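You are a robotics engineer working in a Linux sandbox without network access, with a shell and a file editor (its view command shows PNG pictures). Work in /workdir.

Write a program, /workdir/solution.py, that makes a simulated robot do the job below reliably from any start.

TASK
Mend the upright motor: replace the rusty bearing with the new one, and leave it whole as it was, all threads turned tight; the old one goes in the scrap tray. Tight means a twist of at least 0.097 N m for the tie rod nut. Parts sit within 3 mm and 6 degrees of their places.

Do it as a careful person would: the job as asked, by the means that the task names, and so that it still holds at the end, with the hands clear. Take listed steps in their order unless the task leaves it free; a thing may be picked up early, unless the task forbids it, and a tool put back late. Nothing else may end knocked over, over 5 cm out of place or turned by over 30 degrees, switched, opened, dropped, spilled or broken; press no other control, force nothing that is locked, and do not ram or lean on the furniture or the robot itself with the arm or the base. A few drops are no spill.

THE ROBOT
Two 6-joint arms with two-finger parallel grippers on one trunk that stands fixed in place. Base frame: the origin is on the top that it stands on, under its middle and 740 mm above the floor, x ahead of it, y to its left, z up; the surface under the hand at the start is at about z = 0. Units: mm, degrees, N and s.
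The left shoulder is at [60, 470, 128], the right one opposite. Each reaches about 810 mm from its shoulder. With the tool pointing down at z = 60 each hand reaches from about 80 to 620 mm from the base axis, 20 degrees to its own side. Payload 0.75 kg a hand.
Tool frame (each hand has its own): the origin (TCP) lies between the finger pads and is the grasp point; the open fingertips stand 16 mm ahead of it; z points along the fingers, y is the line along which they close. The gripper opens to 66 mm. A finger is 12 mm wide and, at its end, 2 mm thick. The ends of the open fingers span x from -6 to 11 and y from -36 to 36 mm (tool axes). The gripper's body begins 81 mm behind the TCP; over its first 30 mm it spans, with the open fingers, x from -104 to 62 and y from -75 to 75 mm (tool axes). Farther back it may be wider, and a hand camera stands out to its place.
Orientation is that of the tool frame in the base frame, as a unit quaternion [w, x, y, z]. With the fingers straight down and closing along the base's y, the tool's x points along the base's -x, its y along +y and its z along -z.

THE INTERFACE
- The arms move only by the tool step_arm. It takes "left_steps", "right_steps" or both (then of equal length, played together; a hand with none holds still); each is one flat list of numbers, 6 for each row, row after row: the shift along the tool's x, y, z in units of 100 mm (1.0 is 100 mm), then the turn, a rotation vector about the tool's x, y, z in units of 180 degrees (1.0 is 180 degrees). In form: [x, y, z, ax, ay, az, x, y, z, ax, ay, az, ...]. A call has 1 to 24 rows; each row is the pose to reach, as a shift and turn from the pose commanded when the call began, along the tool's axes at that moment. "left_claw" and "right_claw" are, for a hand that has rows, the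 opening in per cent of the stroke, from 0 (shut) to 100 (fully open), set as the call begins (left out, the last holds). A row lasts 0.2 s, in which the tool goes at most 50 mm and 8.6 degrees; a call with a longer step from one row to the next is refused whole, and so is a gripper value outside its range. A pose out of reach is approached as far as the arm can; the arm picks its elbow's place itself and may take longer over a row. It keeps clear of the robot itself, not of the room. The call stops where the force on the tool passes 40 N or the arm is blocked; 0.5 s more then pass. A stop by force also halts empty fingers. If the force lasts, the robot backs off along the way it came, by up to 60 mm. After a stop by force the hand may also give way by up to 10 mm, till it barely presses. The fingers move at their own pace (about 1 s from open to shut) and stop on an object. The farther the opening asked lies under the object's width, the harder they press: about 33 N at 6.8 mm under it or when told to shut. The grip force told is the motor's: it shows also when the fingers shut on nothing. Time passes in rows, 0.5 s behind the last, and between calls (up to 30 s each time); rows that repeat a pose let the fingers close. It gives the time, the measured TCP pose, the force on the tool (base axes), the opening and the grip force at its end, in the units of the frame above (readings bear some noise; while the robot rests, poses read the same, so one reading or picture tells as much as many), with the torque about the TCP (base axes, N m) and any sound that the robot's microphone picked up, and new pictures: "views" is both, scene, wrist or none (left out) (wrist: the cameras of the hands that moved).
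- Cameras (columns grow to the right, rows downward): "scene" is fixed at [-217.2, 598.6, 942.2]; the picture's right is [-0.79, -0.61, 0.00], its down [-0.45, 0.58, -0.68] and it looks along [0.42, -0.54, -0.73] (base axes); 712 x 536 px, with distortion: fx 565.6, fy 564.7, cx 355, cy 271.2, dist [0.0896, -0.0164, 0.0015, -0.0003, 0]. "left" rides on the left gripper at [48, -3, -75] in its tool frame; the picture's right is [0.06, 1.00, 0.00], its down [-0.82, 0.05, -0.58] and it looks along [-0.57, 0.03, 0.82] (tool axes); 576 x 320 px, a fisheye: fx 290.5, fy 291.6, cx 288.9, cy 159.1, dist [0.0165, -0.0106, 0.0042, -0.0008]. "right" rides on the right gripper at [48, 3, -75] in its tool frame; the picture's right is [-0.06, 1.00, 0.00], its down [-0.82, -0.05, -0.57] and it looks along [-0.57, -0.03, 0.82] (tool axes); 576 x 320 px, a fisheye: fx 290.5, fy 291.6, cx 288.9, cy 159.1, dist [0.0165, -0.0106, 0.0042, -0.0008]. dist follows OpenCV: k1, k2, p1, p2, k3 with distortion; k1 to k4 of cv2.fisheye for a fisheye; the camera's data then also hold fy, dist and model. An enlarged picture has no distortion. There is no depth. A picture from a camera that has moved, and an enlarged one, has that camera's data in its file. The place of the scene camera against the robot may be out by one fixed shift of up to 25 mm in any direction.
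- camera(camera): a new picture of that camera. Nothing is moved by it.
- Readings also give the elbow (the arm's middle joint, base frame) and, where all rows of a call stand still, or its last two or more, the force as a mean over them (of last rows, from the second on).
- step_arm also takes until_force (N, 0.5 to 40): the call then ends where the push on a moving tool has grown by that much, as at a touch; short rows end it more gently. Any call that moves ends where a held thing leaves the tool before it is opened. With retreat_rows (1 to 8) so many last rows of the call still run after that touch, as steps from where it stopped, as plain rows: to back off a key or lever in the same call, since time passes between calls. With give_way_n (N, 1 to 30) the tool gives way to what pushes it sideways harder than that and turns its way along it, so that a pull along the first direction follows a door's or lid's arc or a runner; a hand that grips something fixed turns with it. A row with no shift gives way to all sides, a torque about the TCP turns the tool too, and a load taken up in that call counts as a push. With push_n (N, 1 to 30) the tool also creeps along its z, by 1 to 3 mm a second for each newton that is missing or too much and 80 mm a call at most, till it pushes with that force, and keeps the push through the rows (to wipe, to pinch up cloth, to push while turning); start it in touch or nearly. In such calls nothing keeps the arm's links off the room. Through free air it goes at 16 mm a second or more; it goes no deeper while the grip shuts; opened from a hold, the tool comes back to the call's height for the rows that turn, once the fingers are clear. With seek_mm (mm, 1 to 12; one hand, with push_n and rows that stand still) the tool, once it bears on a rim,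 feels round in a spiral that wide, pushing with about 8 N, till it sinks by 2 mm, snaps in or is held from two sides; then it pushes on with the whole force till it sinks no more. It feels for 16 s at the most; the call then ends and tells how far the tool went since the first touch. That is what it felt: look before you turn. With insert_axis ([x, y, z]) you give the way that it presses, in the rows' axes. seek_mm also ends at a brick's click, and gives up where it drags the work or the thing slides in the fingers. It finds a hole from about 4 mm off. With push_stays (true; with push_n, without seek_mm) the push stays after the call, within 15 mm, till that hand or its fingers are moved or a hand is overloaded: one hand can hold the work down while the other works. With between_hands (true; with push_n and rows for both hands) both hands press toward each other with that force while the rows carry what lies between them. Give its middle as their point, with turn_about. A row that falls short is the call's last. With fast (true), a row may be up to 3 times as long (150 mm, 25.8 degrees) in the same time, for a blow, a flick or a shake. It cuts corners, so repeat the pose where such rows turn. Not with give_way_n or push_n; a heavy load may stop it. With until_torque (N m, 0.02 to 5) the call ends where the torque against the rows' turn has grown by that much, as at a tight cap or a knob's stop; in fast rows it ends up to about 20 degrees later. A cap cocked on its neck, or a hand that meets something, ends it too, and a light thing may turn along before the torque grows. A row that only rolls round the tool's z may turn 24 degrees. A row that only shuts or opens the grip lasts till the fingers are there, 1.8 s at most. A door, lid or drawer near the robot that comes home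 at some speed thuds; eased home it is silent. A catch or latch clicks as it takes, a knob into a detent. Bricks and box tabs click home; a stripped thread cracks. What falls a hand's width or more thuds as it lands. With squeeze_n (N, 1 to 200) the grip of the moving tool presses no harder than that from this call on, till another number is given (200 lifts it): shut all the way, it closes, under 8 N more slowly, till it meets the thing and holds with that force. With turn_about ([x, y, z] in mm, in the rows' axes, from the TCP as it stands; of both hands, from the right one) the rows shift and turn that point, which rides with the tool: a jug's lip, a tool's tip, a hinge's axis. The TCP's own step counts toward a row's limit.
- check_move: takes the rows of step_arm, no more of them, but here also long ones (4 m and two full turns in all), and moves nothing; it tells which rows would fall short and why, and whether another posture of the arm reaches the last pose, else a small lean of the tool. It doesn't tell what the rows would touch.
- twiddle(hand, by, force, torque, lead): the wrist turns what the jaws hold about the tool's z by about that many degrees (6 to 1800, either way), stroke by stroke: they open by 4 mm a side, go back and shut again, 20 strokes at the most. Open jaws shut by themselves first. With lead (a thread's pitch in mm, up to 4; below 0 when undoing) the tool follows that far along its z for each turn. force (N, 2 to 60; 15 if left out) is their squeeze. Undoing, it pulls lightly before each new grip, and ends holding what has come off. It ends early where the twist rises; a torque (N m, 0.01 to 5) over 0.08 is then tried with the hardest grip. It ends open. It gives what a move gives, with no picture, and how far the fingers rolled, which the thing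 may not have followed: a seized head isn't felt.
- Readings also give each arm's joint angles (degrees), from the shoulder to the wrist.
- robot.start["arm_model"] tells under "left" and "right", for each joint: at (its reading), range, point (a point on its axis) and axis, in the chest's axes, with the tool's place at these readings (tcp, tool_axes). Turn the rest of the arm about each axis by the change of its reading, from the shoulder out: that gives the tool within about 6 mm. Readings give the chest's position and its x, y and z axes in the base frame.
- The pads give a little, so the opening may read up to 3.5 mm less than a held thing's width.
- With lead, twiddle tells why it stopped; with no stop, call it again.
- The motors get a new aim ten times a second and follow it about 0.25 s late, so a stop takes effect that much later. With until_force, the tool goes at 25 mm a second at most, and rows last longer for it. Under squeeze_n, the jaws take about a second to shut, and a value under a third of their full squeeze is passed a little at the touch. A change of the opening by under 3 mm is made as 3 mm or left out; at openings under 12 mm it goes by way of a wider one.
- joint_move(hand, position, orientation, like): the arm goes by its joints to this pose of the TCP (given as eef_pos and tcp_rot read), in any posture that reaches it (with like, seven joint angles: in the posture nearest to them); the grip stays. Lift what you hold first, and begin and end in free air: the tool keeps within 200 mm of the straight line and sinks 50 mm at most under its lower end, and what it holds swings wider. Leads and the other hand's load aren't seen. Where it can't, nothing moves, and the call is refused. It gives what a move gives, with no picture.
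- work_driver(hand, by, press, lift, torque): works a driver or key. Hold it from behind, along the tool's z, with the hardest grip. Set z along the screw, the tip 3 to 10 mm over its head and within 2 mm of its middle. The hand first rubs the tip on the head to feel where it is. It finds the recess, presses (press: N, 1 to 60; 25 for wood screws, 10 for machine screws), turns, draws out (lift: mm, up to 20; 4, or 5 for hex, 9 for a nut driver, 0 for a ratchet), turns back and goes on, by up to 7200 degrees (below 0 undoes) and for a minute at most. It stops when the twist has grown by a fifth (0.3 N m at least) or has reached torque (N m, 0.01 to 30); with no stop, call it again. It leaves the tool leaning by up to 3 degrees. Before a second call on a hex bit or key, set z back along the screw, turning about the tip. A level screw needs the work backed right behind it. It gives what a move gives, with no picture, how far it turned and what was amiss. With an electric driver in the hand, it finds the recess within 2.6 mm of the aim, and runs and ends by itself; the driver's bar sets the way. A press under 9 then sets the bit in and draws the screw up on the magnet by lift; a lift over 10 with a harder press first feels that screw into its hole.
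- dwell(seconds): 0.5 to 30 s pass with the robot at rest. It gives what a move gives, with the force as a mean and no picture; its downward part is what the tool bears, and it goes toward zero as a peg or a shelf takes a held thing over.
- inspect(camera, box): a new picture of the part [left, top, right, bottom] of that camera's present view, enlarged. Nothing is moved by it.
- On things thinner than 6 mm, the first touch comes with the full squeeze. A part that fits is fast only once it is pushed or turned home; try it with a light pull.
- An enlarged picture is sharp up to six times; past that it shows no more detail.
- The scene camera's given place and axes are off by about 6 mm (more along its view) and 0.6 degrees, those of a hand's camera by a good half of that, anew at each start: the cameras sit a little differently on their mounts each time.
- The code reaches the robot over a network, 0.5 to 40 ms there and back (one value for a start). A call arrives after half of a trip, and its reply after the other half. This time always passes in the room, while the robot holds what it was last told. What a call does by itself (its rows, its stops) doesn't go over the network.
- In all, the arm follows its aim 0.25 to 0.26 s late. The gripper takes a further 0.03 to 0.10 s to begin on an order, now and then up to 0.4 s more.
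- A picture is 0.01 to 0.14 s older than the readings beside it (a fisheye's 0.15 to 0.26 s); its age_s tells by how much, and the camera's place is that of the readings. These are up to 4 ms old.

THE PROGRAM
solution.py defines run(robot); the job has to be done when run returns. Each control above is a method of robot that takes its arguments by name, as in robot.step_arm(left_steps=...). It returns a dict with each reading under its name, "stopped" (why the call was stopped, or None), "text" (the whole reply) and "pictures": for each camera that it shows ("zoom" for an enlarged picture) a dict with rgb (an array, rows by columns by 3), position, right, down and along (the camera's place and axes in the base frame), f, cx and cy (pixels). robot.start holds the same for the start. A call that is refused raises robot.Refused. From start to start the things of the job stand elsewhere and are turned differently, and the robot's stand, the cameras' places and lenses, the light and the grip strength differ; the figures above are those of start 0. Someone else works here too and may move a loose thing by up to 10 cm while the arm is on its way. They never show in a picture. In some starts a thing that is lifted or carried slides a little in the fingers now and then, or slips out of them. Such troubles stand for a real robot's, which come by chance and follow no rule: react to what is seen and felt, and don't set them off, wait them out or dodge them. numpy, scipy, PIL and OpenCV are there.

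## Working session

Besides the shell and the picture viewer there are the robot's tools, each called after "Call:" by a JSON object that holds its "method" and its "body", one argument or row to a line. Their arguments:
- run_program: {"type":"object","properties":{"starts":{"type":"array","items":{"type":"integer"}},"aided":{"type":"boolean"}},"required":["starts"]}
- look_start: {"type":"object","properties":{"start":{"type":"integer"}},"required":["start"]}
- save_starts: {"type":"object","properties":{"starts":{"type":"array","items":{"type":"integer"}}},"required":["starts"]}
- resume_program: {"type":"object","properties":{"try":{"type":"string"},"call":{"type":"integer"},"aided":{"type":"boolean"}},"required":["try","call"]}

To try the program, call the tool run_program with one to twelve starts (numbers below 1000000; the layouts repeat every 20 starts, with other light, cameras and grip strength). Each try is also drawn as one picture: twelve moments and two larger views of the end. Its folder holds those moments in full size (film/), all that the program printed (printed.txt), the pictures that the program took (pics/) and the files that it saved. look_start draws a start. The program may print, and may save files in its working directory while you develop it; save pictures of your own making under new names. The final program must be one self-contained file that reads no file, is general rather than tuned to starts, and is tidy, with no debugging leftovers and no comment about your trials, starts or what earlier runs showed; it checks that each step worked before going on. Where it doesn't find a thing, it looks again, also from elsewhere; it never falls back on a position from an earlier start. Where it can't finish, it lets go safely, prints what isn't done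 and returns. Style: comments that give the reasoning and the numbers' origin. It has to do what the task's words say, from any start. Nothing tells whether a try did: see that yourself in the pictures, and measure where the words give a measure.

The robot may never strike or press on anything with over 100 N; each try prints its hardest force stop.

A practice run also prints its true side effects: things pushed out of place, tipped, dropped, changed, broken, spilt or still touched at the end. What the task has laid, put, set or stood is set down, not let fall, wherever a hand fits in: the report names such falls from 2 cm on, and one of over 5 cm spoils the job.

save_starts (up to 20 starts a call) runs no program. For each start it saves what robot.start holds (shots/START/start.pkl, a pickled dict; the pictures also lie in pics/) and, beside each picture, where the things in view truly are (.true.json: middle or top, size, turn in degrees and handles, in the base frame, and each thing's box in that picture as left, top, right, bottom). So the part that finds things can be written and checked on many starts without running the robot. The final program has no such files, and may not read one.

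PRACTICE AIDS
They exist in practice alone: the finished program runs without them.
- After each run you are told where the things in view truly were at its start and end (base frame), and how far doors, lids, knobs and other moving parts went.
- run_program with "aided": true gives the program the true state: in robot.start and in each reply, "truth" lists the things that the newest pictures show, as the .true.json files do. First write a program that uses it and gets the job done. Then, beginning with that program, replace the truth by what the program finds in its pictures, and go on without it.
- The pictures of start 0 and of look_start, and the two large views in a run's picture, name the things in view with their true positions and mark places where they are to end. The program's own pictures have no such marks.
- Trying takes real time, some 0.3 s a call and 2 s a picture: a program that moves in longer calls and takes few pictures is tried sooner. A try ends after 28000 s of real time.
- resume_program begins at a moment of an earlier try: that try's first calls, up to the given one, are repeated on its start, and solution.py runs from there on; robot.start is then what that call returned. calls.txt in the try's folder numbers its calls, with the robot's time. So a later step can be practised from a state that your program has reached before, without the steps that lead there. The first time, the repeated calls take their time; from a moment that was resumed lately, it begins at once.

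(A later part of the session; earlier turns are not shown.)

```bash
cd /workdir; ls; ls src dev; wc -l src/*; cat src/10_geometry.py src/20_shapes.py
```

```text
__pycache__
dev
pics
runs
shots
solution.py
src
src_031
start0
dev:
__pycache__
ba.py
ba0.pkl
base.py
build.sh
common.py
d1.pkl
edit.py
fing.py
fing2.py
fit.py
handfit.py
harness.py
hk.py
ident.py
lib.py
main.py
mos.py
opt.py
plansim.py
plot.py
poke.py
poke2.py
poke3.py
q.py
res8.pkl
src_old
stiff.py
stiff2.py
t1.py
t10.py
t11.py
t12.py
t13.py
t14.py
t2.py
t3.py
t4.py
t5.py
t6.py
t7.py
t8.py
t9.py
trace.py
tri.py
trk.py
vis.py

src:
10_geometry.py
20_shapes.py
30_vision.py
40_arm.py
50_bench.py
60_job.py
  114 src/10_geometry.py
  190 src/20_shapes.py
  205 src/30_vision.py
  319 src/40_arm.py
  401 src/50_bench.py
  653 src/60_job.py
 1882 total
from contextlib import suppress
from functools import lru_cache, partial
from itertools import product

import cv2
import numpy as np
from scipy.optimize import least_squares
from scipy.spatial.transform import Rotation

X, Y, UP = np.eye(3)


class Trouble(Exception):
    """A step did not work and could not be put right."""


# ---------------------------------------------------------------- geometry

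def turn(vector):
    """Rotation matrix of a rotation vector in degrees."""
    return Rotation.from_rotvec(vector, degrees=True).as_matrix()


def angles(matrix):
    """Rotation vector, in degrees, of a rotation matrix."""
    return Rotation.from_matrix(matrix).as_rotvec(degrees=True)


def norm(v):
    return np.linalg.norm(v, axis=-1)


def unit(v):
    return v / norm(v)[..., None]


def radial(degrees):
    a = np.radians(degrees)
    return np.stack([np.cos(a), np.sin(a), 0 * a], -1)


def beyond(value, limit):
    return max(0.0, value - limit)


def heading(v):
    return np.degrees(np.arctan2(v[1], v[0]))


def wrap(a, period=360):
    return (a + period / 2) % period - period / 2


def flat(p, z=0.0):
    return np.array([p[0], p[1], z], float)


def downward(yaw, lean=0.0):
    """Tool axes with the fingers down and the hand camera looking towards `yaw`.

    A positive lean swings the fingertips towards `yaw`, the wrist away from it.
    """
    return turn(yaw * UP) @ np.diag([-1.0, 1.0, -1.0]) @ turn(-lean * Y)


class Pose:
    """A rigid frame: place p and axes R (as columns)."""

    def __init__(self, p=(0, 0, 0), R=np.eye(3)):
        self.p, self.R = np.array(p, float), np.array(R, float)

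    def __matmul__(self, other):
        return Pose(self.at(other.p), self.R @ other.R)

    def at(self, points):
        return np.asarray(points, float) @ self.R.T + self.p

    def local(self, points):
        return (np.asarray(points, float) - self.p) @ self.R

    def inverse(self):
        return Pose(-self.p @ self.R, self.R.T)

    def moved(self, shift):
        return Pose(self.p + shift, self.R)

    def nudged(self, x, pivot):
        """Turned by x[3:] about the pivot, then shifted by x[:3]."""
        Q = turn(x[3:])
        return Pose(pivot + Q @ (self.p - pivot) + x[:3], Q @ self.R)

    def gap(self, other):
        """Shift and turn that lead from this pose to the other."""
        return np.r_[other.p - self.p, angles(other.R @ self.R.T)]

    @property
    def yaw(self):
        return heading(self.R[:, 0])

    @property
    def tilt(self):
        return np.degrees(np.arccos(min(1.0, abs(self.R[2, 2]))))


def upright(p, yaw=0.0):
    return Pose(p, turn(yaw * UP))


def around(pose, turns):
    """A pose turned about its own axis by each of these angles."""
    return [Pose(pose.p, pose.R @ turn(yaw * UP)) for yaw in turns]


ANY_WAY = np.arange(0, 360, 15)


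# ---------------------------------------------------------------- shapes

class Shape:
    """Points on the edges of a body, and the solids that can hide them.

    Each edge row holds a point, its tangent and the normals of the two faces that meet there.
    """

    def __init__(self, *parts):
        self.rows, self.sides, self.cylinders, self.boxes = (
            sum((getattr(part, name) for part in parts), [])
            for name in ("rows", "sides", "cylinders", "boxes"))

    def add(self, *fields):
        self.rows.append(np.stack(np.broadcast_arrays(*fields), 1).astype(float))

    def line(self, a, b, face1, face2, n):
        a, b = np.array(a, float), np.array(b, float)
        self.add(a + (b - a) * ((np.arange(n) + 0.5) / n)[:, None], unit(b - a), face1, face2)

    def lathe(self, profile, n, at=(0, 0), foot=0.0, arc=(0, 360)):
        """Circles at the corners of an (r, z) profile that runs up outside, then inward."""
        profile = np.array(profile, float) + (0, foot)
        run = unit(np.diff(profile, axis=0))
        e = radial(arc[0] + (np.arange(n) + 0.5) * (arc[1] - arc[0]) / n)
        for i in range(1, len(profile) - 1):
            faces = [dz * e - dr * UP for dr, dz in run[i - 1:i + 1]]
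            self.add(flat(at, profile[i, 1]) + profile[i, 0] * e, np.cross(UP, e), *faces)

    def seen_from(self, eye):
        """Points and tangents of the edges that an eye at this place can see."""
        rows = list(self.rows)
        for x, y, r, z0, z1, n in self.sides:  # outlines of round sides depend on the eye
            d = eye[:2] - (x, y)
            half = np.degrees(np.arccos(min(1, r / norm(d))))
            for e in radial(heading(d) + np.array([-half, half])):
                P = flat((x, y)) + r * e + np.linspace(z0, z1, n)[:, None] * UP
                rows.append(np.stack(np.broadcast_arrays(P, UP, eye - P, eye - P), 1))
        rows = np.concatenate(rows)
        to_eye = unit(eye - rows[:, 0])
        rows = rows[np.einsum("nfk,nk->nf", rows[:, 2:], to_eye).max(1) > 0.05]
        rows = rows[~self.hides(rows[:, 0], eye)]
        return rows[:, 0], rows[:, 1]

    def hides(self, P, eye):
        """Whether the way from each point to the eye cuts through over 0.8 mm of a solid."""
        D = unit(eye - P)
        hidden = np.zeros(len(P), bool)

        def slab(o, d, low, high):
            d = np.where(np.abs(d) < 1e-9, 1e-9, d)
            return np.sort([(low - o) / d, (high - o) / d], axis=0)

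        for x, y, r, z0, z1 in self.cylinders:
            o = P[:, :2] - (x, y)
            a, b = (D[:, :2] ** 2).sum(1) + 1e-9, (o * D[:, :2]).sum(1)
            h = np.sqrt(np.maximum(b * b - a * ((o * o).sum(1) - r * r), 0))
            t0, t1 = slab(P[:, 2], D[:, 2], z0, z1)
            hidden |= np.minimum(t1, (h - b) / a) > np.maximum(t0, (-h - b) / a).clip(0) + 0.8
        for yaw, low, high in self.boxes:
            Q = turn(yaw * UP)
            t0, t1 = slab(P @ Q, D @ Q, np.array(low), np.array(high))
            hidden |= t1.min(1) > t0.max(1).clip(0) + 0.8
        return hidden


# All dimensions (mm) are measured from enlarged pictures. A part's frame has its origin under
# its middle. The motor's has the tie rods on its y axis and the terminal box at -x.
RODS, ROD_TOP = (68.0, -68.0), 150.0
SHAFT_TOP, BEARING_SEAT = 148.0, 135.0
SHIELD_SEAT, NUT_SEAT = 125.0, 136.0
PITCH = 1.25  # the nuts are M8
THREAD_START = NUT_SEAT + 6 * PITCH  # a nut is free after six turns, and rests here
TRAY_HALF, TRAY_FLOOR, TRAY_RIM = np.array([70.0, 50.0]), 4.0, 32.0
TIP = 16.0  # the fingertips stand this far ahead of the TCP


def housing_shape():
    s = Shape()
    for e in radial(np.arange(0, 360, 90.0)):
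        t = np.cross(UP, e)
        for half, z, *faces in ((82.7, 9.6, UP, e + UP), (84, 8.3, e, e + UP), (84, 0, e, e)):
            s.line(half * e - 80 * t + z * UP, half * e + 80 * t + z * UP, *faces, 30)
        for half, z in ((73.1, 15.0), (52.1, 54.2)):  # bolts of the plate and of the flange
            at = ((e + t) * half)[:2]
            s.lathe([(4.8, z - 1), (4.8, z), (0, z)], 14, at)
            s.lathe([(6.6, z - 6), (6.6, z - 4.8), (0, z - 4.8)], 14, at)
            s.cylinders.append((*at, 4.8, z - 6, z - 0.5))
    s.lathe([(83, 40.1), (84, 40.1), (84, 47.2), (82.5, 48.7), (0, 48.7)], 140)
    s.cylinders += [(0, 0, 83.5, 40, 47.2), (0, 0, 55.7, 48, 122.3)]
    for yaw in range(5, 360, 10):  # cooling fins, left out at the rods and at the box
        if abs(yaw % 180 - 90) < 10 or abs(yaw - 180) < 20:
            continue
        e = radial(float(yaw))
        t = np.cross(UP, e)
        s.boxes.append((yaw, (50, -1.2, 58), (63.1, 1.2, 118.8)))
        for side in (-1.2 * t, 1.2 * t):
            corner = 63.1 * e + side + 118.8 * UP
            s.line(63.1 * e + side + 58 * UP, corner, e, unit(side), 7)
            s.line(57 * e + side + 121.6 * UP, corner, UP + e / 2, unit(side), 3)
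    s.boxes.append((0, (-88.7, -22.7, 62), (-40, 22.7, 111.5)))  # the terminal box
    for x, y, side in ((-89.2, -23.2, -1), (-85.2, 23.2, 1)):
        s.line((x, -22, 113), (x, 22, 113), side * X, UP, 16)
        s.line((-82, y, 112.1), (-60, y, 112.1), side * Y, UP, 10)
    for y in RODS:
        s.sides.append((0, y, 4, 54, 110, 10))
        s.lathe([(4, 147), (2.67, ROD_TOP), (0, ROD_TOP)], 12, (0, y))
        s.cylinders.append((0, y, 3.8, 50, 147))
        s.boxes.append((0, (-8.5, y - 9, 115), (8.5, y + 9, 124.7)))
    return s


def inside_shape():
    """What shows when the shield is off: the housing's rim, the rotor and the shaft."""
    s = Shape()
    s.lathe([(55.9, 120), (55.9, 124.8), (52, 124.8)], 100)
    s.lathe([(52, 125), (52, 127.4), (50.8, 129), (47, 128.8), (47, 120)], 100)
    s.lathe([(26.9, 110), (26.9, 122.6), (0, 122.6)], 70)
    s.lathe([(10.1, 123), (10.1, BEARING_SEAT), (0, BEARING_SEAT)], 24)
    s.lathe([(7.5, 140), (7.5, 146.4), (6.05, SHAFT_TOP), (0, SHAFT_TOP)], 24)
    s.cylinders += [(0, 0, 9.8, 120, 134.6), (0, 0, 7.2, 120, 146.2)]
    s.sides += [(0, y, 4, 127, 146, 8) for y in RODS]
    return s


def shield_shape(foot=0.0):
    s = Shape()
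    s.lathe([(56, 0), (56, 8.8), (54, 10.9), (0, 10.9)], 140, foot=foot)
    s.lathe([(23.5, 15), (23.5, 25.8), (21.5, 28), (0, 28)], 60, foot=foot)  # the hub
    s.cylinders += [(0, 0, r, foot, foot + z)
                    for r, z in ((55.7, 8.8), (53.7, 10.6), (23.2, 25.8), (21.2, 27.7))]
    s.sides += [(0, 0, 23.5, foot + 16, foot + 24, 4), (0, 0, 56, foot + 1, foot + 8, 3)]
    for e in radial(np.arange(0, 360, 60.0)):  # ribs
        for side in (-1.3 * np.cross(UP, e), 1.3 * np.cross(UP, e)):
            s.line(24 * e + side + (foot + 14.6) * UP, 49.7 * e + side + (foot + 11.4) * UP,
                   UP, unit(side), 10)
    for y in RODS:  # lugs
        out = np.sign(y) * 90
        s.lathe([(9.9, 0), (9.9, 10.5), (0, 10.5)], 24, (0, y), foot, (out - 110, out + 110))
        s.cylinders.append((0, y, 9.5, foot, foot + 10))
        s.boxes.append((out, (54, -7, foot), (68, 7, foot + 10.5)))
    return s


def bearing_shape(foot=0.0):
    s = Shape()
    s.lathe([(16, 0), (17.5, 0.9), (17.5, 10.1), (16, 11)], 60, foot=foot)
    s.lathe([(16, 11), (14.8, 10.9), (10.4, 10.9), (8.4, 11), (7.5, 10)], 48, foot=foot)
    s.sides.append((0, 0, 17.5, foot + 2, foot + 9, 3))
    s.cylinders.append((0, 0, 17.2, foot + 0.5, foot + 10))
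    return s


def nut_shape():
    """A hexagon nut with corners on its x axis and a chamfered top."""
    s = Shape()
    s.lathe([(7, 10), (6.35, 10.9), (4.95, 10.9), (4.2, 10.1)], 30)
    for yaw in range(0, 360, 60):
        a, face, b = radial(yaw + np.array([0.0, 30, 60]))
        s.line(7.5 * a, 7.5 * b, face, face, 8)
        s.line(7.5 * a + UP, 7.5 * a + 9 * UP, face, radial(yaw - 30.0), 6)
    s.cylinders.append((0, 0, 6.3, 0, 10))
    return s


def tray_shape():
    s = Shape()
    for yaw in range(0, 360, 90):
        e, t = radial(yaw + np.array([0.0, 90]))
        out, half = TRAY_HALF if yaw % 180 == 0 else TRAY_HALF[::-1]
        for inset, z, *faces in ((0, 0, e, e), (0, TRAY_RIM, e, UP), (3, TRAY_RIM, UP, UP)):
            middle = (out - inset) * e + z * UP
            s.line(middle - (half - 4) * t, middle + (half - 4) * t, *faces, 30)
        s.line(out * e + half * t, out * e + half * t + TRAY_RIM * UP, e, t, 8)
    return s


def finger_shape(width):
    """Outline of the two fingertips as the hand camera sees it, in the tool's frame."""
    s = Shape()
    for side in (-1, 1):
        def corner(x, y, z):
            return x, side * (width / 2 - 0.09 + y), z
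        far, near, outer = corner(-1.58, 0, TIP), corner(8.45, 0, TIP), corner(8.45, 1.59, TIP)
        for a, b, n in ((far, near, 14), (near, outer, 2), (far, corner(-13.09, 3.22, -16), 24),
                        (outer, corner(14.62, 16.27, -16), 24)):
            s.line(a, b, -UP, -UP, n)
    return s
```

```bash
cd /workdir; cat src/30_vision.py
```

```text
# ---------------------------------------------------------------- vision

class View:
    """A picture with its camera's pose and lens."""

    def __init__(self, picture, scale=1.0):
        self.rgb = cv2.resize(picture["rgb"], None, fx=scale, fy=scale,
                              interpolation=cv2.INTER_AREA)
        axes = np.array([picture["right"], picture["down"], picture["along"]]).T
        self.camera = Pose(picture["position"], Rotation.from_matrix(axes).as_matrix())
        self.f = scale * np.array([picture["f"], picture.get("fy", picture["f"])])
        self.middle = scale * (np.array([picture["cx"], picture["cy"]]) + 0.5) - 0.5
        self.model, self.dist = picture.get("model"), picture.get("dist")
        self.image = cv2.GaussianBlur(self.rgb.astype(np.float32), (0, 0), 0.7)
        self.size = np.array(self.rgb.shape[1::-1])
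        self.free = np.ones(self.rgb.shape[:2], np.uint8)  # 0 where the hand covers the picture
        self._edge_maps = None

    def pixels(self, P):
        """Pixels of points given in the camera's frame."""
        xy = P[..., :2] / np.maximum(P[..., 2:], 1.0)
        r2, k = (xy ** 2).sum(-1, keepdims=True) + 1e-12, self.dist
        if self.model == "fisheye":
            t = np.arctan(np.sqrt(r2))
            xy = xy / np.sqrt(r2) * t * np.polyval([*k[::-1], 1], t * t)
        elif self.model == "radial":
            xy = (xy * np.polyval([k[4], k[1], k[0], 1], r2) + r2 * [k[3], k[2]]
                  + 2 * xy * (xy * [k[3], k[2]]).sum(-1, keepdims=True))
        return xy * self.f + self.middle

    def project(self, P):
        return self.pixels(self.camera.local(P))

    def shows(self, uv):
        """Whether these pixels lie in the picture and are not covered by the hand."""
        i = np.clip(uv.round().astype(int), 0, self.size - 1)
        return ((uv > 3) & (uv < self.size - 4)).all(-1) & (self.free[i[..., 1], i[..., 0]] > 0)

    def cover(self, P, margin=3):
        """Marks the convex outline of these points (camera frame) as covered."""
        outline = cv2.convexHull(self.pixels(P).round().astype(np.int32))
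        cv2.fillConvexPoly(self.free, outline, 0)
        cv2.polylines(self.free, [outline], True, 0, 2 * margin + 1)

    def colours(self, uv):
        uv = uv.astype(np.float32)
        return cv2.remap(self.image, uv[..., 0], uv[..., 1], cv2.INTER_LINEAR,
                         borderMode=cv2.BORDER_REPLICATE)

    def plan(self, z, xs, ys):
        """The level z as if seen from straight above, on a grid; and where the picture shows it."""
        uv = self.project(np.stack(np.broadcast_arrays(xs[None], ys[:, None], z), -1))
        shown = self.shows(uv)
        uv = uv.astype(np.float32)
        step = np.median(norm(np.diff(uv, axis=1))[shown[:, 1:]]) if shown[:, 1:].any() else 1.0
        image = cv2.GaussianBlur(self.image, (0, 0), 0.4 * step)  # or a coarse grid would alias
        image = cv2.remap(image, uv[..., 0], uv[..., 1], cv2.INTER_LINEAR)
        return image, cv2.erode(shown.astype(np.uint8), np.ones((3, 3))) > 0

    def rings(self, z, radii, xs, ys):
        """How well (0 to 1) edges at height z form rings of these radii round each grid point.

        Slopes are squared as complex numbers, so that bright on dark counts like dark on bright.
        """
        image, shown = self.plan(z, xs, ys)
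        gx, gy = (cv2.Sobel(image, cv2.CV_32F, *k, scale=0.125) for k in ((1, 0), (0, 1)))
        slopes = ((gx + 1j * gy) ** 2).sum(2)
        slopes *= shown / (np.abs(slopes) + 8.0 ** 2)
        radii = np.array(radii) / (xs[1] - xs[0])
        span = np.arange(-int(radii.max()) - 2, int(radii.max()) + 3)
        spokes = span[None] + 1j * span[:, None]
        ring = np.exp(-(np.abs(spokes)[..., None] - radii) ** 2).sum(2)
        kernel = ring / ring.sum() * np.exp(2j * np.angle(spokes))
        return sum(cv2.filter2D(part(slopes).astype(np.float32), -1, part(kernel),
                                borderType=cv2.BORDER_CONSTANT) for part in (np.real, np.imag))

    def edges_across(self, uv, along, reach):
        """Steps in colour on short lines across the expected edges: offsets and strengths."""
        across = np.c_[-along[:, 1], along[:, 0]]
        steps = np.arange(-reach - 2, reach + 2.1, 0.5)
        line = uv[:, None] + steps[None, :, None] * across[:, None]
        a, b, c = (self.colours(line + d * along[:, None]) for d in (-1.5, 0, 1.5))
        mean = (a + b + c) / 3
        slope = norm(mean[:, 2:] - mean[:, :-2])
        left, g, right = slope[:, :-2], slope[:, 1:-1], slope[:, 2:]
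        # A true edge peaks, stands above the grain and runs the expected way.
        peak = (g > left) & (g >= right) & (g > 3) & (g > norm(a - c)[:, 2:-2] / 2)
        offset = steps[2:-2] + 0.25 * (left - right) / np.minimum(left - 2 * g + right, -1e-6)
        return across, np.where(peak, offset, 0), np.where(peak, g / (g + 12), 0)

    def edge_maps(self):
        """Edge strength in 12 directions, less its local mean so that clutter gains nothing."""
        if self._edge_maps is None:
            gx, gy = (cv2.Sobel(self.image, cv2.CV_32F, *k, scale=0.25) for k in ((1, 0), (0, 1)))
            total = np.sqrt((gx ** 2 + gy ** 2).sum(2)) + 1e-3
            self._edge_maps = []
            for c, s, _ in radial(np.arange(12) * 15.0).astype(np.float32):
                g = norm(gx * c + gy * s)
                e = g / (g + 20) * (g / total) ** 8
                self._edge_maps.append(cv2.GaussianBlur(e, (0, 0), 1.3)
                                       - cv2.GaussianBlur(e, (0, 0), 6))
        return np.array(self._edge_maps)


class Match:
    """Fits a shape's edges to a picture, by moving the shape from a guessed pose.

    `spread` holds the doubt in the guess: mm along x, y, z, then degrees about them at `pivot`.
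    """

    def __init__(self, view, shape, pose, pivot, spread):
        self.view, self.shape, self.pose = view, shape, pose
        self.pivot, self.spread = np.array(pivot, float), np.maximum(spread, 1e-4)
        self.moved = np.zeros(6)
        self.score = self.support = 0.0

    def linearise(self):
        """Pixels and directions of the visible edge points, and how they shift with the pose."""
        view = self.view
        P, T = self.shape.seen_from(self.pose.local(view.camera.p))
        P, T = self.pose.at(P), T @ self.pose.R.T
        keep = view.shows(view.project(P))
        P, T = P[keep], T[keep]
        uv = view.project(P)
        pushes = [X, Y, UP] + [np.cross(np.radians(e), P - self.pivot) for e in (X, Y, UP)]
        J = np.stack([view.project(P + 0.01 * d) - uv for d in pushes], -1) * 100
        return P, uv, unit(view.project(P + 0.1 * T) - uv), J

    def move(self, x):
        self.pose = self.pose.nudged(x, self.pivot)
        self.pivot = self.pivot + x[:3]
        self.moved += x

    def search(self, reach=60):
        """Coarse search: patches of the shape are scored for every shift, then poses are drawn."""
        P, uv, along, J = self.linearise()
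        if len(P) < 24:
            return self
        maps = np.pad(self.view.edge_maps(), ((0, 0), (reach, reach), (reach, reach)))
        bins = np.round(np.degrees(np.arctan2(along[:, 0], -along[:, 1])) / 15).astype(int) % 12
        count, size = min(24, len(P) // 6), 2 * reach + 1
        cv2.setRNGSeed(0)
        patch = cv2.kmeans(P.astype(np.float32), count, None, (3, 10, 0.1), 1,
                           cv2.KMEANS_PP_CENTERS)[1].ravel()
        scores = np.zeros((count, size, size), np.float32)
        for (x, y), b, k in zip(uv.round().astype(int), bins, patch):
            scores[k] += maps[b, y:y + size, x:x + size]
        J = np.array([J[patch == k].mean(0) for k in range(count)])
        stiffness = np.einsum("kij,kil->jl", J, J) / count
        rng = np.random.default_rng(0)
        draws = rng.normal(size=(40000, 6)) * self.spread
        for slack, keep, step in ((7, 400, 0.5), (5, 200, 0.3), (3, 100, 0.16), (1, 1, 0)):
            grown = np.array([cv2.dilate(s, np.ones((slack, slack))) for s in scores])
            at = np.clip(np.tensordot(draws, J, (1, 2)).round().astype(int) + reach, 0, size - 1)
            total = grown[np.arange(count), at[..., 1], at[..., 0]].sum(1)
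            best = draws[np.argsort(-total)[:keep]]
            if step:  # the next draws wander mostly where the picture changes least
                doubt = stiffness / (0.4 * slack) ** 2 + np.diag((self.spread * step) ** -2.0)
                noise = rng.normal(size=(20000, 6)) @ np.linalg.cholesky(np.linalg.inv(doubt)).T
                draws = np.vstack([best, np.repeat(best, 20000 // keep, 0) + noise])
        self.move(best[0])
        return self

    def refine(self, widths=(4, 3, 2, 1.5, 1, 0.8)):
        """Robust least squares on the nearest edges, trusting ever nearer ones (px)."""
        for width in widths:
            P, uv, along, J = self.linearise()
            if len(P) < 12:
                self.score = self.support = 0.0
                break
            across, offsets, strengths = self.view.edges_across(uv, along, 2 * width + 1.5)
            J, x, prior = (J * across[:, :, None]).sum(1), np.zeros(6), self.spread ** -2.0
            for _ in range(4):
                weights = strengths * np.exp(-0.5 * ((offsets - (J @ x)[:, None]) / width) ** 2)
                r, w = offsets[np.arange(len(P)), weights.argmax(1)], weights.max(1)
                x = np.linalg.solve(J.T @ (J * w[:, None]) + np.diag(prior),
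                                    J.T @ (w * r) - prior * self.moved)
            self.move(x)
            self.score, self.support = w.mean(), w.sum()
        return self


class Eye:
    """A camera that gives its whole picture, or a close-up of a place."""

    def __init__(self, robot, name):
        self.robot, self.name = robot, name
        self.lens = View(robot.start["pictures"][name])
        self.camera = self.lens.camera

    def look(self, point=None, radius=np.inf):
        lens, local = self.lens, self.camera.local(UP if point is None else point)
        half = max(lens.f[0] * radius / norm(local), lens.size[0] / 12)  # sharp up to six times
        if 2 * half > lens.size[1]:
            picture = self.robot.camera(camera=self.name)["pictures"][self.name]
        else:
            middle = np.clip(lens.pixels(local), half, lens.size - half)
            box = [int(v) for v in (*(middle - half), *(middle + half))]
            picture = self.robot.inspect(camera=self.name, box=box)["pictures"]["zoom"]
        # Past 8 px a millimetre, edges only get softer and the shapes' small errors larger.
        view = View(picture, min(1.0, 8 * norm(local) / picture["f"]))
        view.camera = self.camera
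        return view
```

```bash
cd /workdir; cat src/40_arm.py
```

```text
# ---------------------------------------------------------------- the arms

class Arm(Eye):
    """One arm: its kinematics, the errors of its readings, and moves that allow for friction."""

    JOINTS = [0, 1, 3, 4, 5, 6]  # the third of the seven readings is a fixed dummy
    # A joint sticks until its aim is this far off (degrees; measured by slow sweeps).
    STICK = np.array([0.3, 0.55, 0.5, 0.13, 0.13, 0.3])
    SWING = (-64.0, 76.7)  # check_move: beyond these the first joint would meet the robot's body
    WRIST = -200.0 * UP  # where the three wrist axes meet, in the tool's frame
    REACH = 605.0  # from the shoulder to there
    # The controller ignores aims that change by under half a degree; a small roll and back
    # before them makes it take them.
    WAKE = np.array([0, 0, 0, 0, 0, 3.0])

    def __init__(self, robot, name):
        super().__init__(robot, name)
        start = robot.start
        model = start["arm_model"][name]
        chest = Pose(start["chest position"], np.array(start["chest axes"]).T)
        self.zero = np.array(model["at"])[self.JOINTS]
        self.limits = np.array(model["range"])[self.JOINTS] + np.outer([0, 3, 8, 3, 3, 3], [1, -1])
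        self.limits[0] = np.array(self.SWING) + (0.4, -0.4)
        self.limits[4, 0] = 12  # through a straight wrist, the joints beside it would spin round
        self.points = chest.at(np.array(model["point"])[self.JOINTS])
        self.axes = unit(np.array(model["axis"])[self.JOINTS] @ chest.R.T)
        tool_axes = Rotation.from_matrix(np.array(model["tool_axes"]).T).as_matrix()
        self.home = chest @ Pose(model["tcp"], tool_axes)
        self.shoulder = self.points[1]
        self.sense = -self.axes[0, 2]  # +1 where the last joint counts anticlockwise from above
        self.errors = np.zeros(9)  # offsets of the six joints, and of the arm's foot
        self.sightings = []  # joint angles, and the tool's true pose at them
        self.trim = np.zeros(6)  # what the nearest sighting adds to the model
        self.mount = Pose()  # the camera in the tool's frame
        self.snapped = False  # whether a push fit has been heard going home
        self.read(start)
        self.mount = self.reading.inverse() @ self.lens.camera
        self.sag = np.zeros(6)  # learnt on the way, on top of the usual droop
        self.aim = self.aim_for(self.q)  # the joint angles last commanded
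        self.in_step = False  # whether those are known exactly
        self.load, self.held = None, None  # the part in the hand, and its pose in the tool's frame
        self.calibrated = False

    # -- kinematics

    def chain(self, q):
        """Tool pose at these joint angles, with each joint's axis and a point on it."""
        link, axes, points = Pose(), [], []
        for axis, point, Q in zip(self.axes, self.points,
                                  turn(self.axes * (q - self.zero)[:, None])):
            axes.append(link.R @ axis)
            points.append(link.at(point))
            link = link @ Pose(point - Q @ point, Q)
        return link @ self.home, np.array(axes), np.array(points)

    def forward(self, q, point=(0, 0, 0)):
        """Tool pose, and how a point of it moves and turns per degree of each joint."""
        tool, axes, points = self.chain(q)
        return tool, np.vstack([np.radians(np.cross(axes, tool.at(point) - points)).T, axes.T])

    def inverse(self, pose, q):
        """Joint angles near q for a pose, or None if there are none."""
        q = np.array(q, float)
        for _ in range(25):
            tool, J = self.forward(q)
            gap = tool.gap(pose)
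            if np.abs(gap).max() < 2e-3:
                return q
            step = np.linalg.solve(J.T @ J + 1e-3 * np.eye(6), J.T @ gap)
            q += step * min(1, 25 / np.abs(step).max())
        return None

    def modelled(self, q, errors):
        return self.forward(q + errors[:6])[0].moved(errors[6:])

    def tool_at(self, q):
        """Where the tool truly is at these readings, as far as is known."""
        tool = self.modelled(q, self.errors)
        return tool.nudged(self.trim, tool.p)

    @property
    def tool(self):
        return self.tool_at(self.q)

    def joints_for(self, pose, near=None):
        """Readings at which the tool truly has this pose, or None if it can't get there."""
        pose = pose.nudged(-self.trim, pose.p).moved(-self.errors[6:])
        wrist = pose.at(self.WRIST) - self.shoulder
        swing = -self.sense * heading(wrist)
        if norm(wrist) > self.REACH or swing - self.errors[0] > self.SWING[1]:
            return None
        # Without a posture to stay near: elbow up, wrist bent down, rolled as the pose needs.
        roll = wrap(swing + self.sense * heading(-pose.R[:, 0]))
        q = self.inverse(pose, [swing, 10, 75, 0, 90, roll] if near is None else near)
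        if q is None:
            return None
        if q[4] < 0:  # the same pose with the wrist bent the other way
            q[3:] = wrap(q[3] + 180), -q[4], wrap(q[5] + 180)
        q -= self.errors[:6]
        if near is None:
            q[5] = wrap(q[5])
        return q if ((q > self.limits[:, 0]) & (q < self.limits[:, 1])).all() else None

    # -- what the hand camera teaches about the readings

    def misfit(self, errors, frame=Pose()):
        """How ill these errors suit the sightings, if those are moved by `frame`.

        The wrist's offsets are some degrees, the other joints' about one.
        """
        gaps = [self.modelled(q, errors).gap(frame @ seen) * [1, 1, 1, 3, 3, 3]
                for q, seen in self.sightings]
        return np.r_[np.ravel(gaps) / 0.6, errors / [1, 0.7, 0.7, 2.5, 2.5, 3, 4, 4, 1.5]]

    @staticmethod
    def apart(a, b):
        return norm((a - b) * [1, 1, 1, 0.5, 0.5, 0.05])

    def recall(self, q):
        """Takes the trim from the sighting nearest to q; it fades over some 20 degrees."""
        if self.sightings:
            there, seen = min(self.sightings, key=lambda s: self.apart(s[0], q))
            fade = np.exp(-(self.apart(there, q) / 20) ** 2)
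            self.trim = self.modelled(there, self.errors).gap(seen) * fade

    def sighted(self, tool):
        """Takes in the tool's true pose as seen just now; it replaces older ones from here."""
        self.sightings = [s for s in self.sightings if self.apart(s[0], self.q) > 2.5]
        self.sightings.append((self.q, tool))
        self.refit(least_squares(self.misfit, self.errors, loss="soft_l1", max_nfev=12).x)

    def refit(self, errors, frame=Pose()):
        self.errors, self.sightings = errors, [(q, frame @ seen) for q, seen in self.sightings]
        self.recall(self.q)
        self.camera = self.tool @ self.mount

    # -- readings and raw moves

    def read(self, reply):
        side = self.name
        w, x, y, z = reply[side + "_tcp_rot"]
        self.reading = Pose(reply[side + "_eef_pos"], Rotation.from_quat([x, y, z, w]).as_matrix())
        # Angles and pose are both rounded (0.1 degree, 0.1 mm); together they tell more.
        q = np.array(reply[side + "_joint angles"])[self.JOINTS]
        tool, J = self.forward(q)
        self.q = q + np.linalg.solve(J.T @ J + np.eye(6), J.T @ tool.gap(self.reading))
        self.camera = self.tool @ self.mount
        self.width = reply[side + "_width"]
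        self.push = reply[side + "_wrist_force"][2]  # it includes some 4 N of friction
        self.twist = np.array(reply[side + "_ft_torque"]) @ self.reading.R[:, 2]
        self.snapped |= any(sound in reply.get("text", "") for sound in ("snap", "click"))
        self.rested = False
        return reply

    def rest(self):
        """Waits till the arm is still: a picture is a quarter second older than its readings."""
        self.read(self.robot.dwell(seconds=0.5))
        self.rested = True

    def play(self, aims, claw=None, **options):
        """Sends joint aims as rows; `claw` is an opening in mm. Returns why it stopped, if so."""
        aims = np.array(aims)
        aims[:, 0] = aims[:, 0].clip(*self.SWING)
        if claw is not None:
            options[self.name + "_claw"] = float(np.clip(claw / 0.66, 0, 100))
        for chunk in np.array_split(aims, -(-len(aims) // 24)):
            start = self.forward(self.aim)[0].inverse()
            steps = [start @ self.forward(q)[0] for q in chunk]
            options[self.name + "_steps"] = [float(v) for step in steps
                                             for v in (*step.p / 100, *angles(step.R) / 180)]
            try:
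                stopped = self.read(self.robot.step_arm(**options))["stopped"]
            except self.robot.Refused as refusal:
                raise Trouble(f"a move was refused: {refusal}") from refusal
            self.aim = chunk[-1]
            # After a stop, or rows that fell short, the command is about where the arm is.
            if stopped or np.abs(self.aim - self.q).max() > 6:
                self.aim, self.in_step = self.aim_for(self.q), False
                return stopped or "short of its aim"
        return None

    def get_in_step(self):
        """Rows count from the last command, which can't be read; a joint move sets it outright."""
        aim = self.aim_for(self.q)
        pose = self.forward(aim)[0]
        x, y, z, w = Rotation.from_matrix(pose.R).as_quat().tolist()
        try:
            self.read(self.robot.joint_move(hand=self.name, position=pose.p.tolist(),
                                            orientation=[w, x, y, z],
                                            like=np.insert(aim, 2, 0).tolist()))
        except self.robot.Refused:
            return
        self.aim, self.sag, self.in_step = aim, np.zeros(6), True

    def aim_for(self, q):
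        """Shoulder and elbow droop (measured); the shoulder the more, the farther it reaches."""
        out = norm((self.chain(q)[2][4] - self.shoulder)[:2])
        return q - self.sag - [0, 0.003 * (out - 80), 0.5, 0, 0, 0]

    def ramp(self, start, end, mm=35.0):
        """Aims that lead evenly from one set of angles to another, within a row's limits."""
        rates = np.array([self.forward(q)[1] @ (end - start) for q in np.linspace(start, end, 3)])
        n = int(max(norm(rates[:, :3]).max() / mm, norm(rates[:, 3:]).max() / 7.5)) + 1
        return list(np.linspace(start, end, n + 1)[1:])

    def drive(self, path, mm=35.0, **options):
        """Takes the joints along a path, aiming each past its end by as much as it sticks."""
        end, before = path[-1], ([self.q] + list(path))[-2]
        way = np.clip((end - before) / 0.1, -1, 1)
        aims = [self.aim]
        for via in [*path[:-1], end + way * self.STICK]:
            aims += self.ramp(aims[-1], self.aim_for(via), mm)
        if len(aims) == 2:
            aims.insert(1, aims[1] - np.sign(end[5]) * self.WAKE)
        return self.play(aims[1:], **options)

    def learn_sag(self, q):
        """In free air, how far the joints have missed q tells how they sag."""
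        self.sag += 0.5 * np.clip(self.q - q, -1, 1)

    def line(self, goal, **options):
        """Moves the tool on a straight line through free air."""
        start, path = self.tool, [self.q]
        gap = start.gap(goal)
        n = int(max(norm(gap[:3]) / 30, norm(gap[3:]) / 20)) + 1
        for k in np.arange(1, n + 1) / n:
            path.append(self.joints_for(start.nudged(k * gap, start.p), path[-1]))
            if path[-1] is None:
                raise Trouble(f"the {self.name} arm can't reach {goal.p.round()}")
        stopped = self.drive(path[1:], **options)
        if not stopped:
            self.learn_sag(path[-1])
        return stopped

    def shifted(self, by, turned=np.zeros(3)):
        pose = self.forward(self.aim)[0]
        aim = self.inverse(pose.nudged(np.r_[by, turned], pose.at(TIP * UP)), self.aim)
        if aim is None:
            raise Trouble(f"the {self.name} arm is at the end of its reach")
        return aim

    def shift(self, by, turned=np.zeros(3), mm=3.0, **options):
        """Shifts the aim, and turns it about the fingertips.

        Unlike with `line`, the fine setting and each joint's lead over friction stay.
        """
        steps = np.linspace(0, 1, int(norm(by) / mm) + 2)[1:]
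        return self.play([self.shifted(k * by, k * turned) for k in steps], **options)

    def roll(self, by):
        """Turns the last joint alone (anticlockwise), which leaves the tool's axis where it is."""
        steps = np.linspace(0, by * self.sense, int(abs(by) / 20) + 2)[1:]
        return self.play(self.aim + np.outer(steps, np.eye(6)[5]))

    def claw(self, opening):
        self.play([self.aim], claw=opening)

    def relax(self):
        """Aims each joint at where it is, so that nothing springs when the fingers let go."""
        self.play([self.aim_for(self.q)] * 2)

    def wrist_step(self, point, gap):
        """A turn of the three wrist joints that closes most of a gap in x, y and yaw at a point."""
        J = self.forward(self.q + self.errors[:6], point)[1][[0, 1, 5], 3:]
        step = np.linalg.solve(J.T @ J + 0.02 * np.eye(3), J.T @ gap[[0, 1, 5]])
        return np.r_[0, 0, 0, 0.6 * step]

    def settle(self, goal, point=TIP * UP, mm=0.5, height=1.2):
        """Brings a point of the tool to where the goal pose has it, in spite of friction.

        The big joints land a millimetre or two off, anew each time. So they only set the height;
        the wrist, which sticks least, is tried again and again until the point is in place.
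        """
        lever = Pose(point)
        for _ in range(20):
            gap = (self.tool @ lever).gap(goal @ lever)
            if abs(gap[2]) > height or norm(gap[:2]) > 6 or norm(gap[3:5]) > 2:
                self.line(goal)
            elif norm(gap[:2]) > mm or abs(gap[5]) > 2 * mm:
                aim = self.aim + self.wrist_step(point, gap)
                self.play([aim - np.sign(aim[5]) * self.WAKE, aim])
            else:
                return True
        return False

    def lower(self, goal, point, mm, force):
        """Goes down step by step, with a point kept over its goal, till it is there or bears."""
        lever = Pose(point)
        for _ in range(25):
            gap = (self.tool @ lever).gap(goal @ lever)
            if gap[2] > -0.5 or self.push > force:
                return
            aim = self.shifted(np.clip(gap[2], -mm, -2) * UP) + self.wrist_step(point, gap)
            if self.play([aim - np.sign(aim[5]) * self.WAKE / 3, aim]):
                return

    # -- the hand camera

    def look(self, point=None, radius=np.inf):
        """A picture from the hand, placed where the hand truly is, with the fingers masked."""
        if not self.rested:
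            self.rest()
        view = super().look(point, radius)
        finger = np.array([(-1.6, 0, TIP), (8.5, 0, TIP), (8.5, 1.6, TIP), (-23, 6, -45),
                           (20, 29, -45), (20, 75, -30), (-23, 75, -45)]) + self.width / 2 * Y
        for side in (-1, 1):
            view.cover(self.mount.local(finger * [1, side, 1]))
        return view

    def calibrate(self):
        """Finds how the camera sits on the hand, from the outline of the open fingertips."""
        view = self.look(self.tool.p, 40)
        view.camera, view.free[:] = self.mount, 1
        match = Match(view, finger_shape(self.width), Pose(), self.mount.p, [3.5] * 3 + [0.35] * 3)
        if match.search(70).refine().score > 0.5:
            self.mount = match.pose.inverse() @ self.mount
            self.calibrated, self.rested = True, False
```

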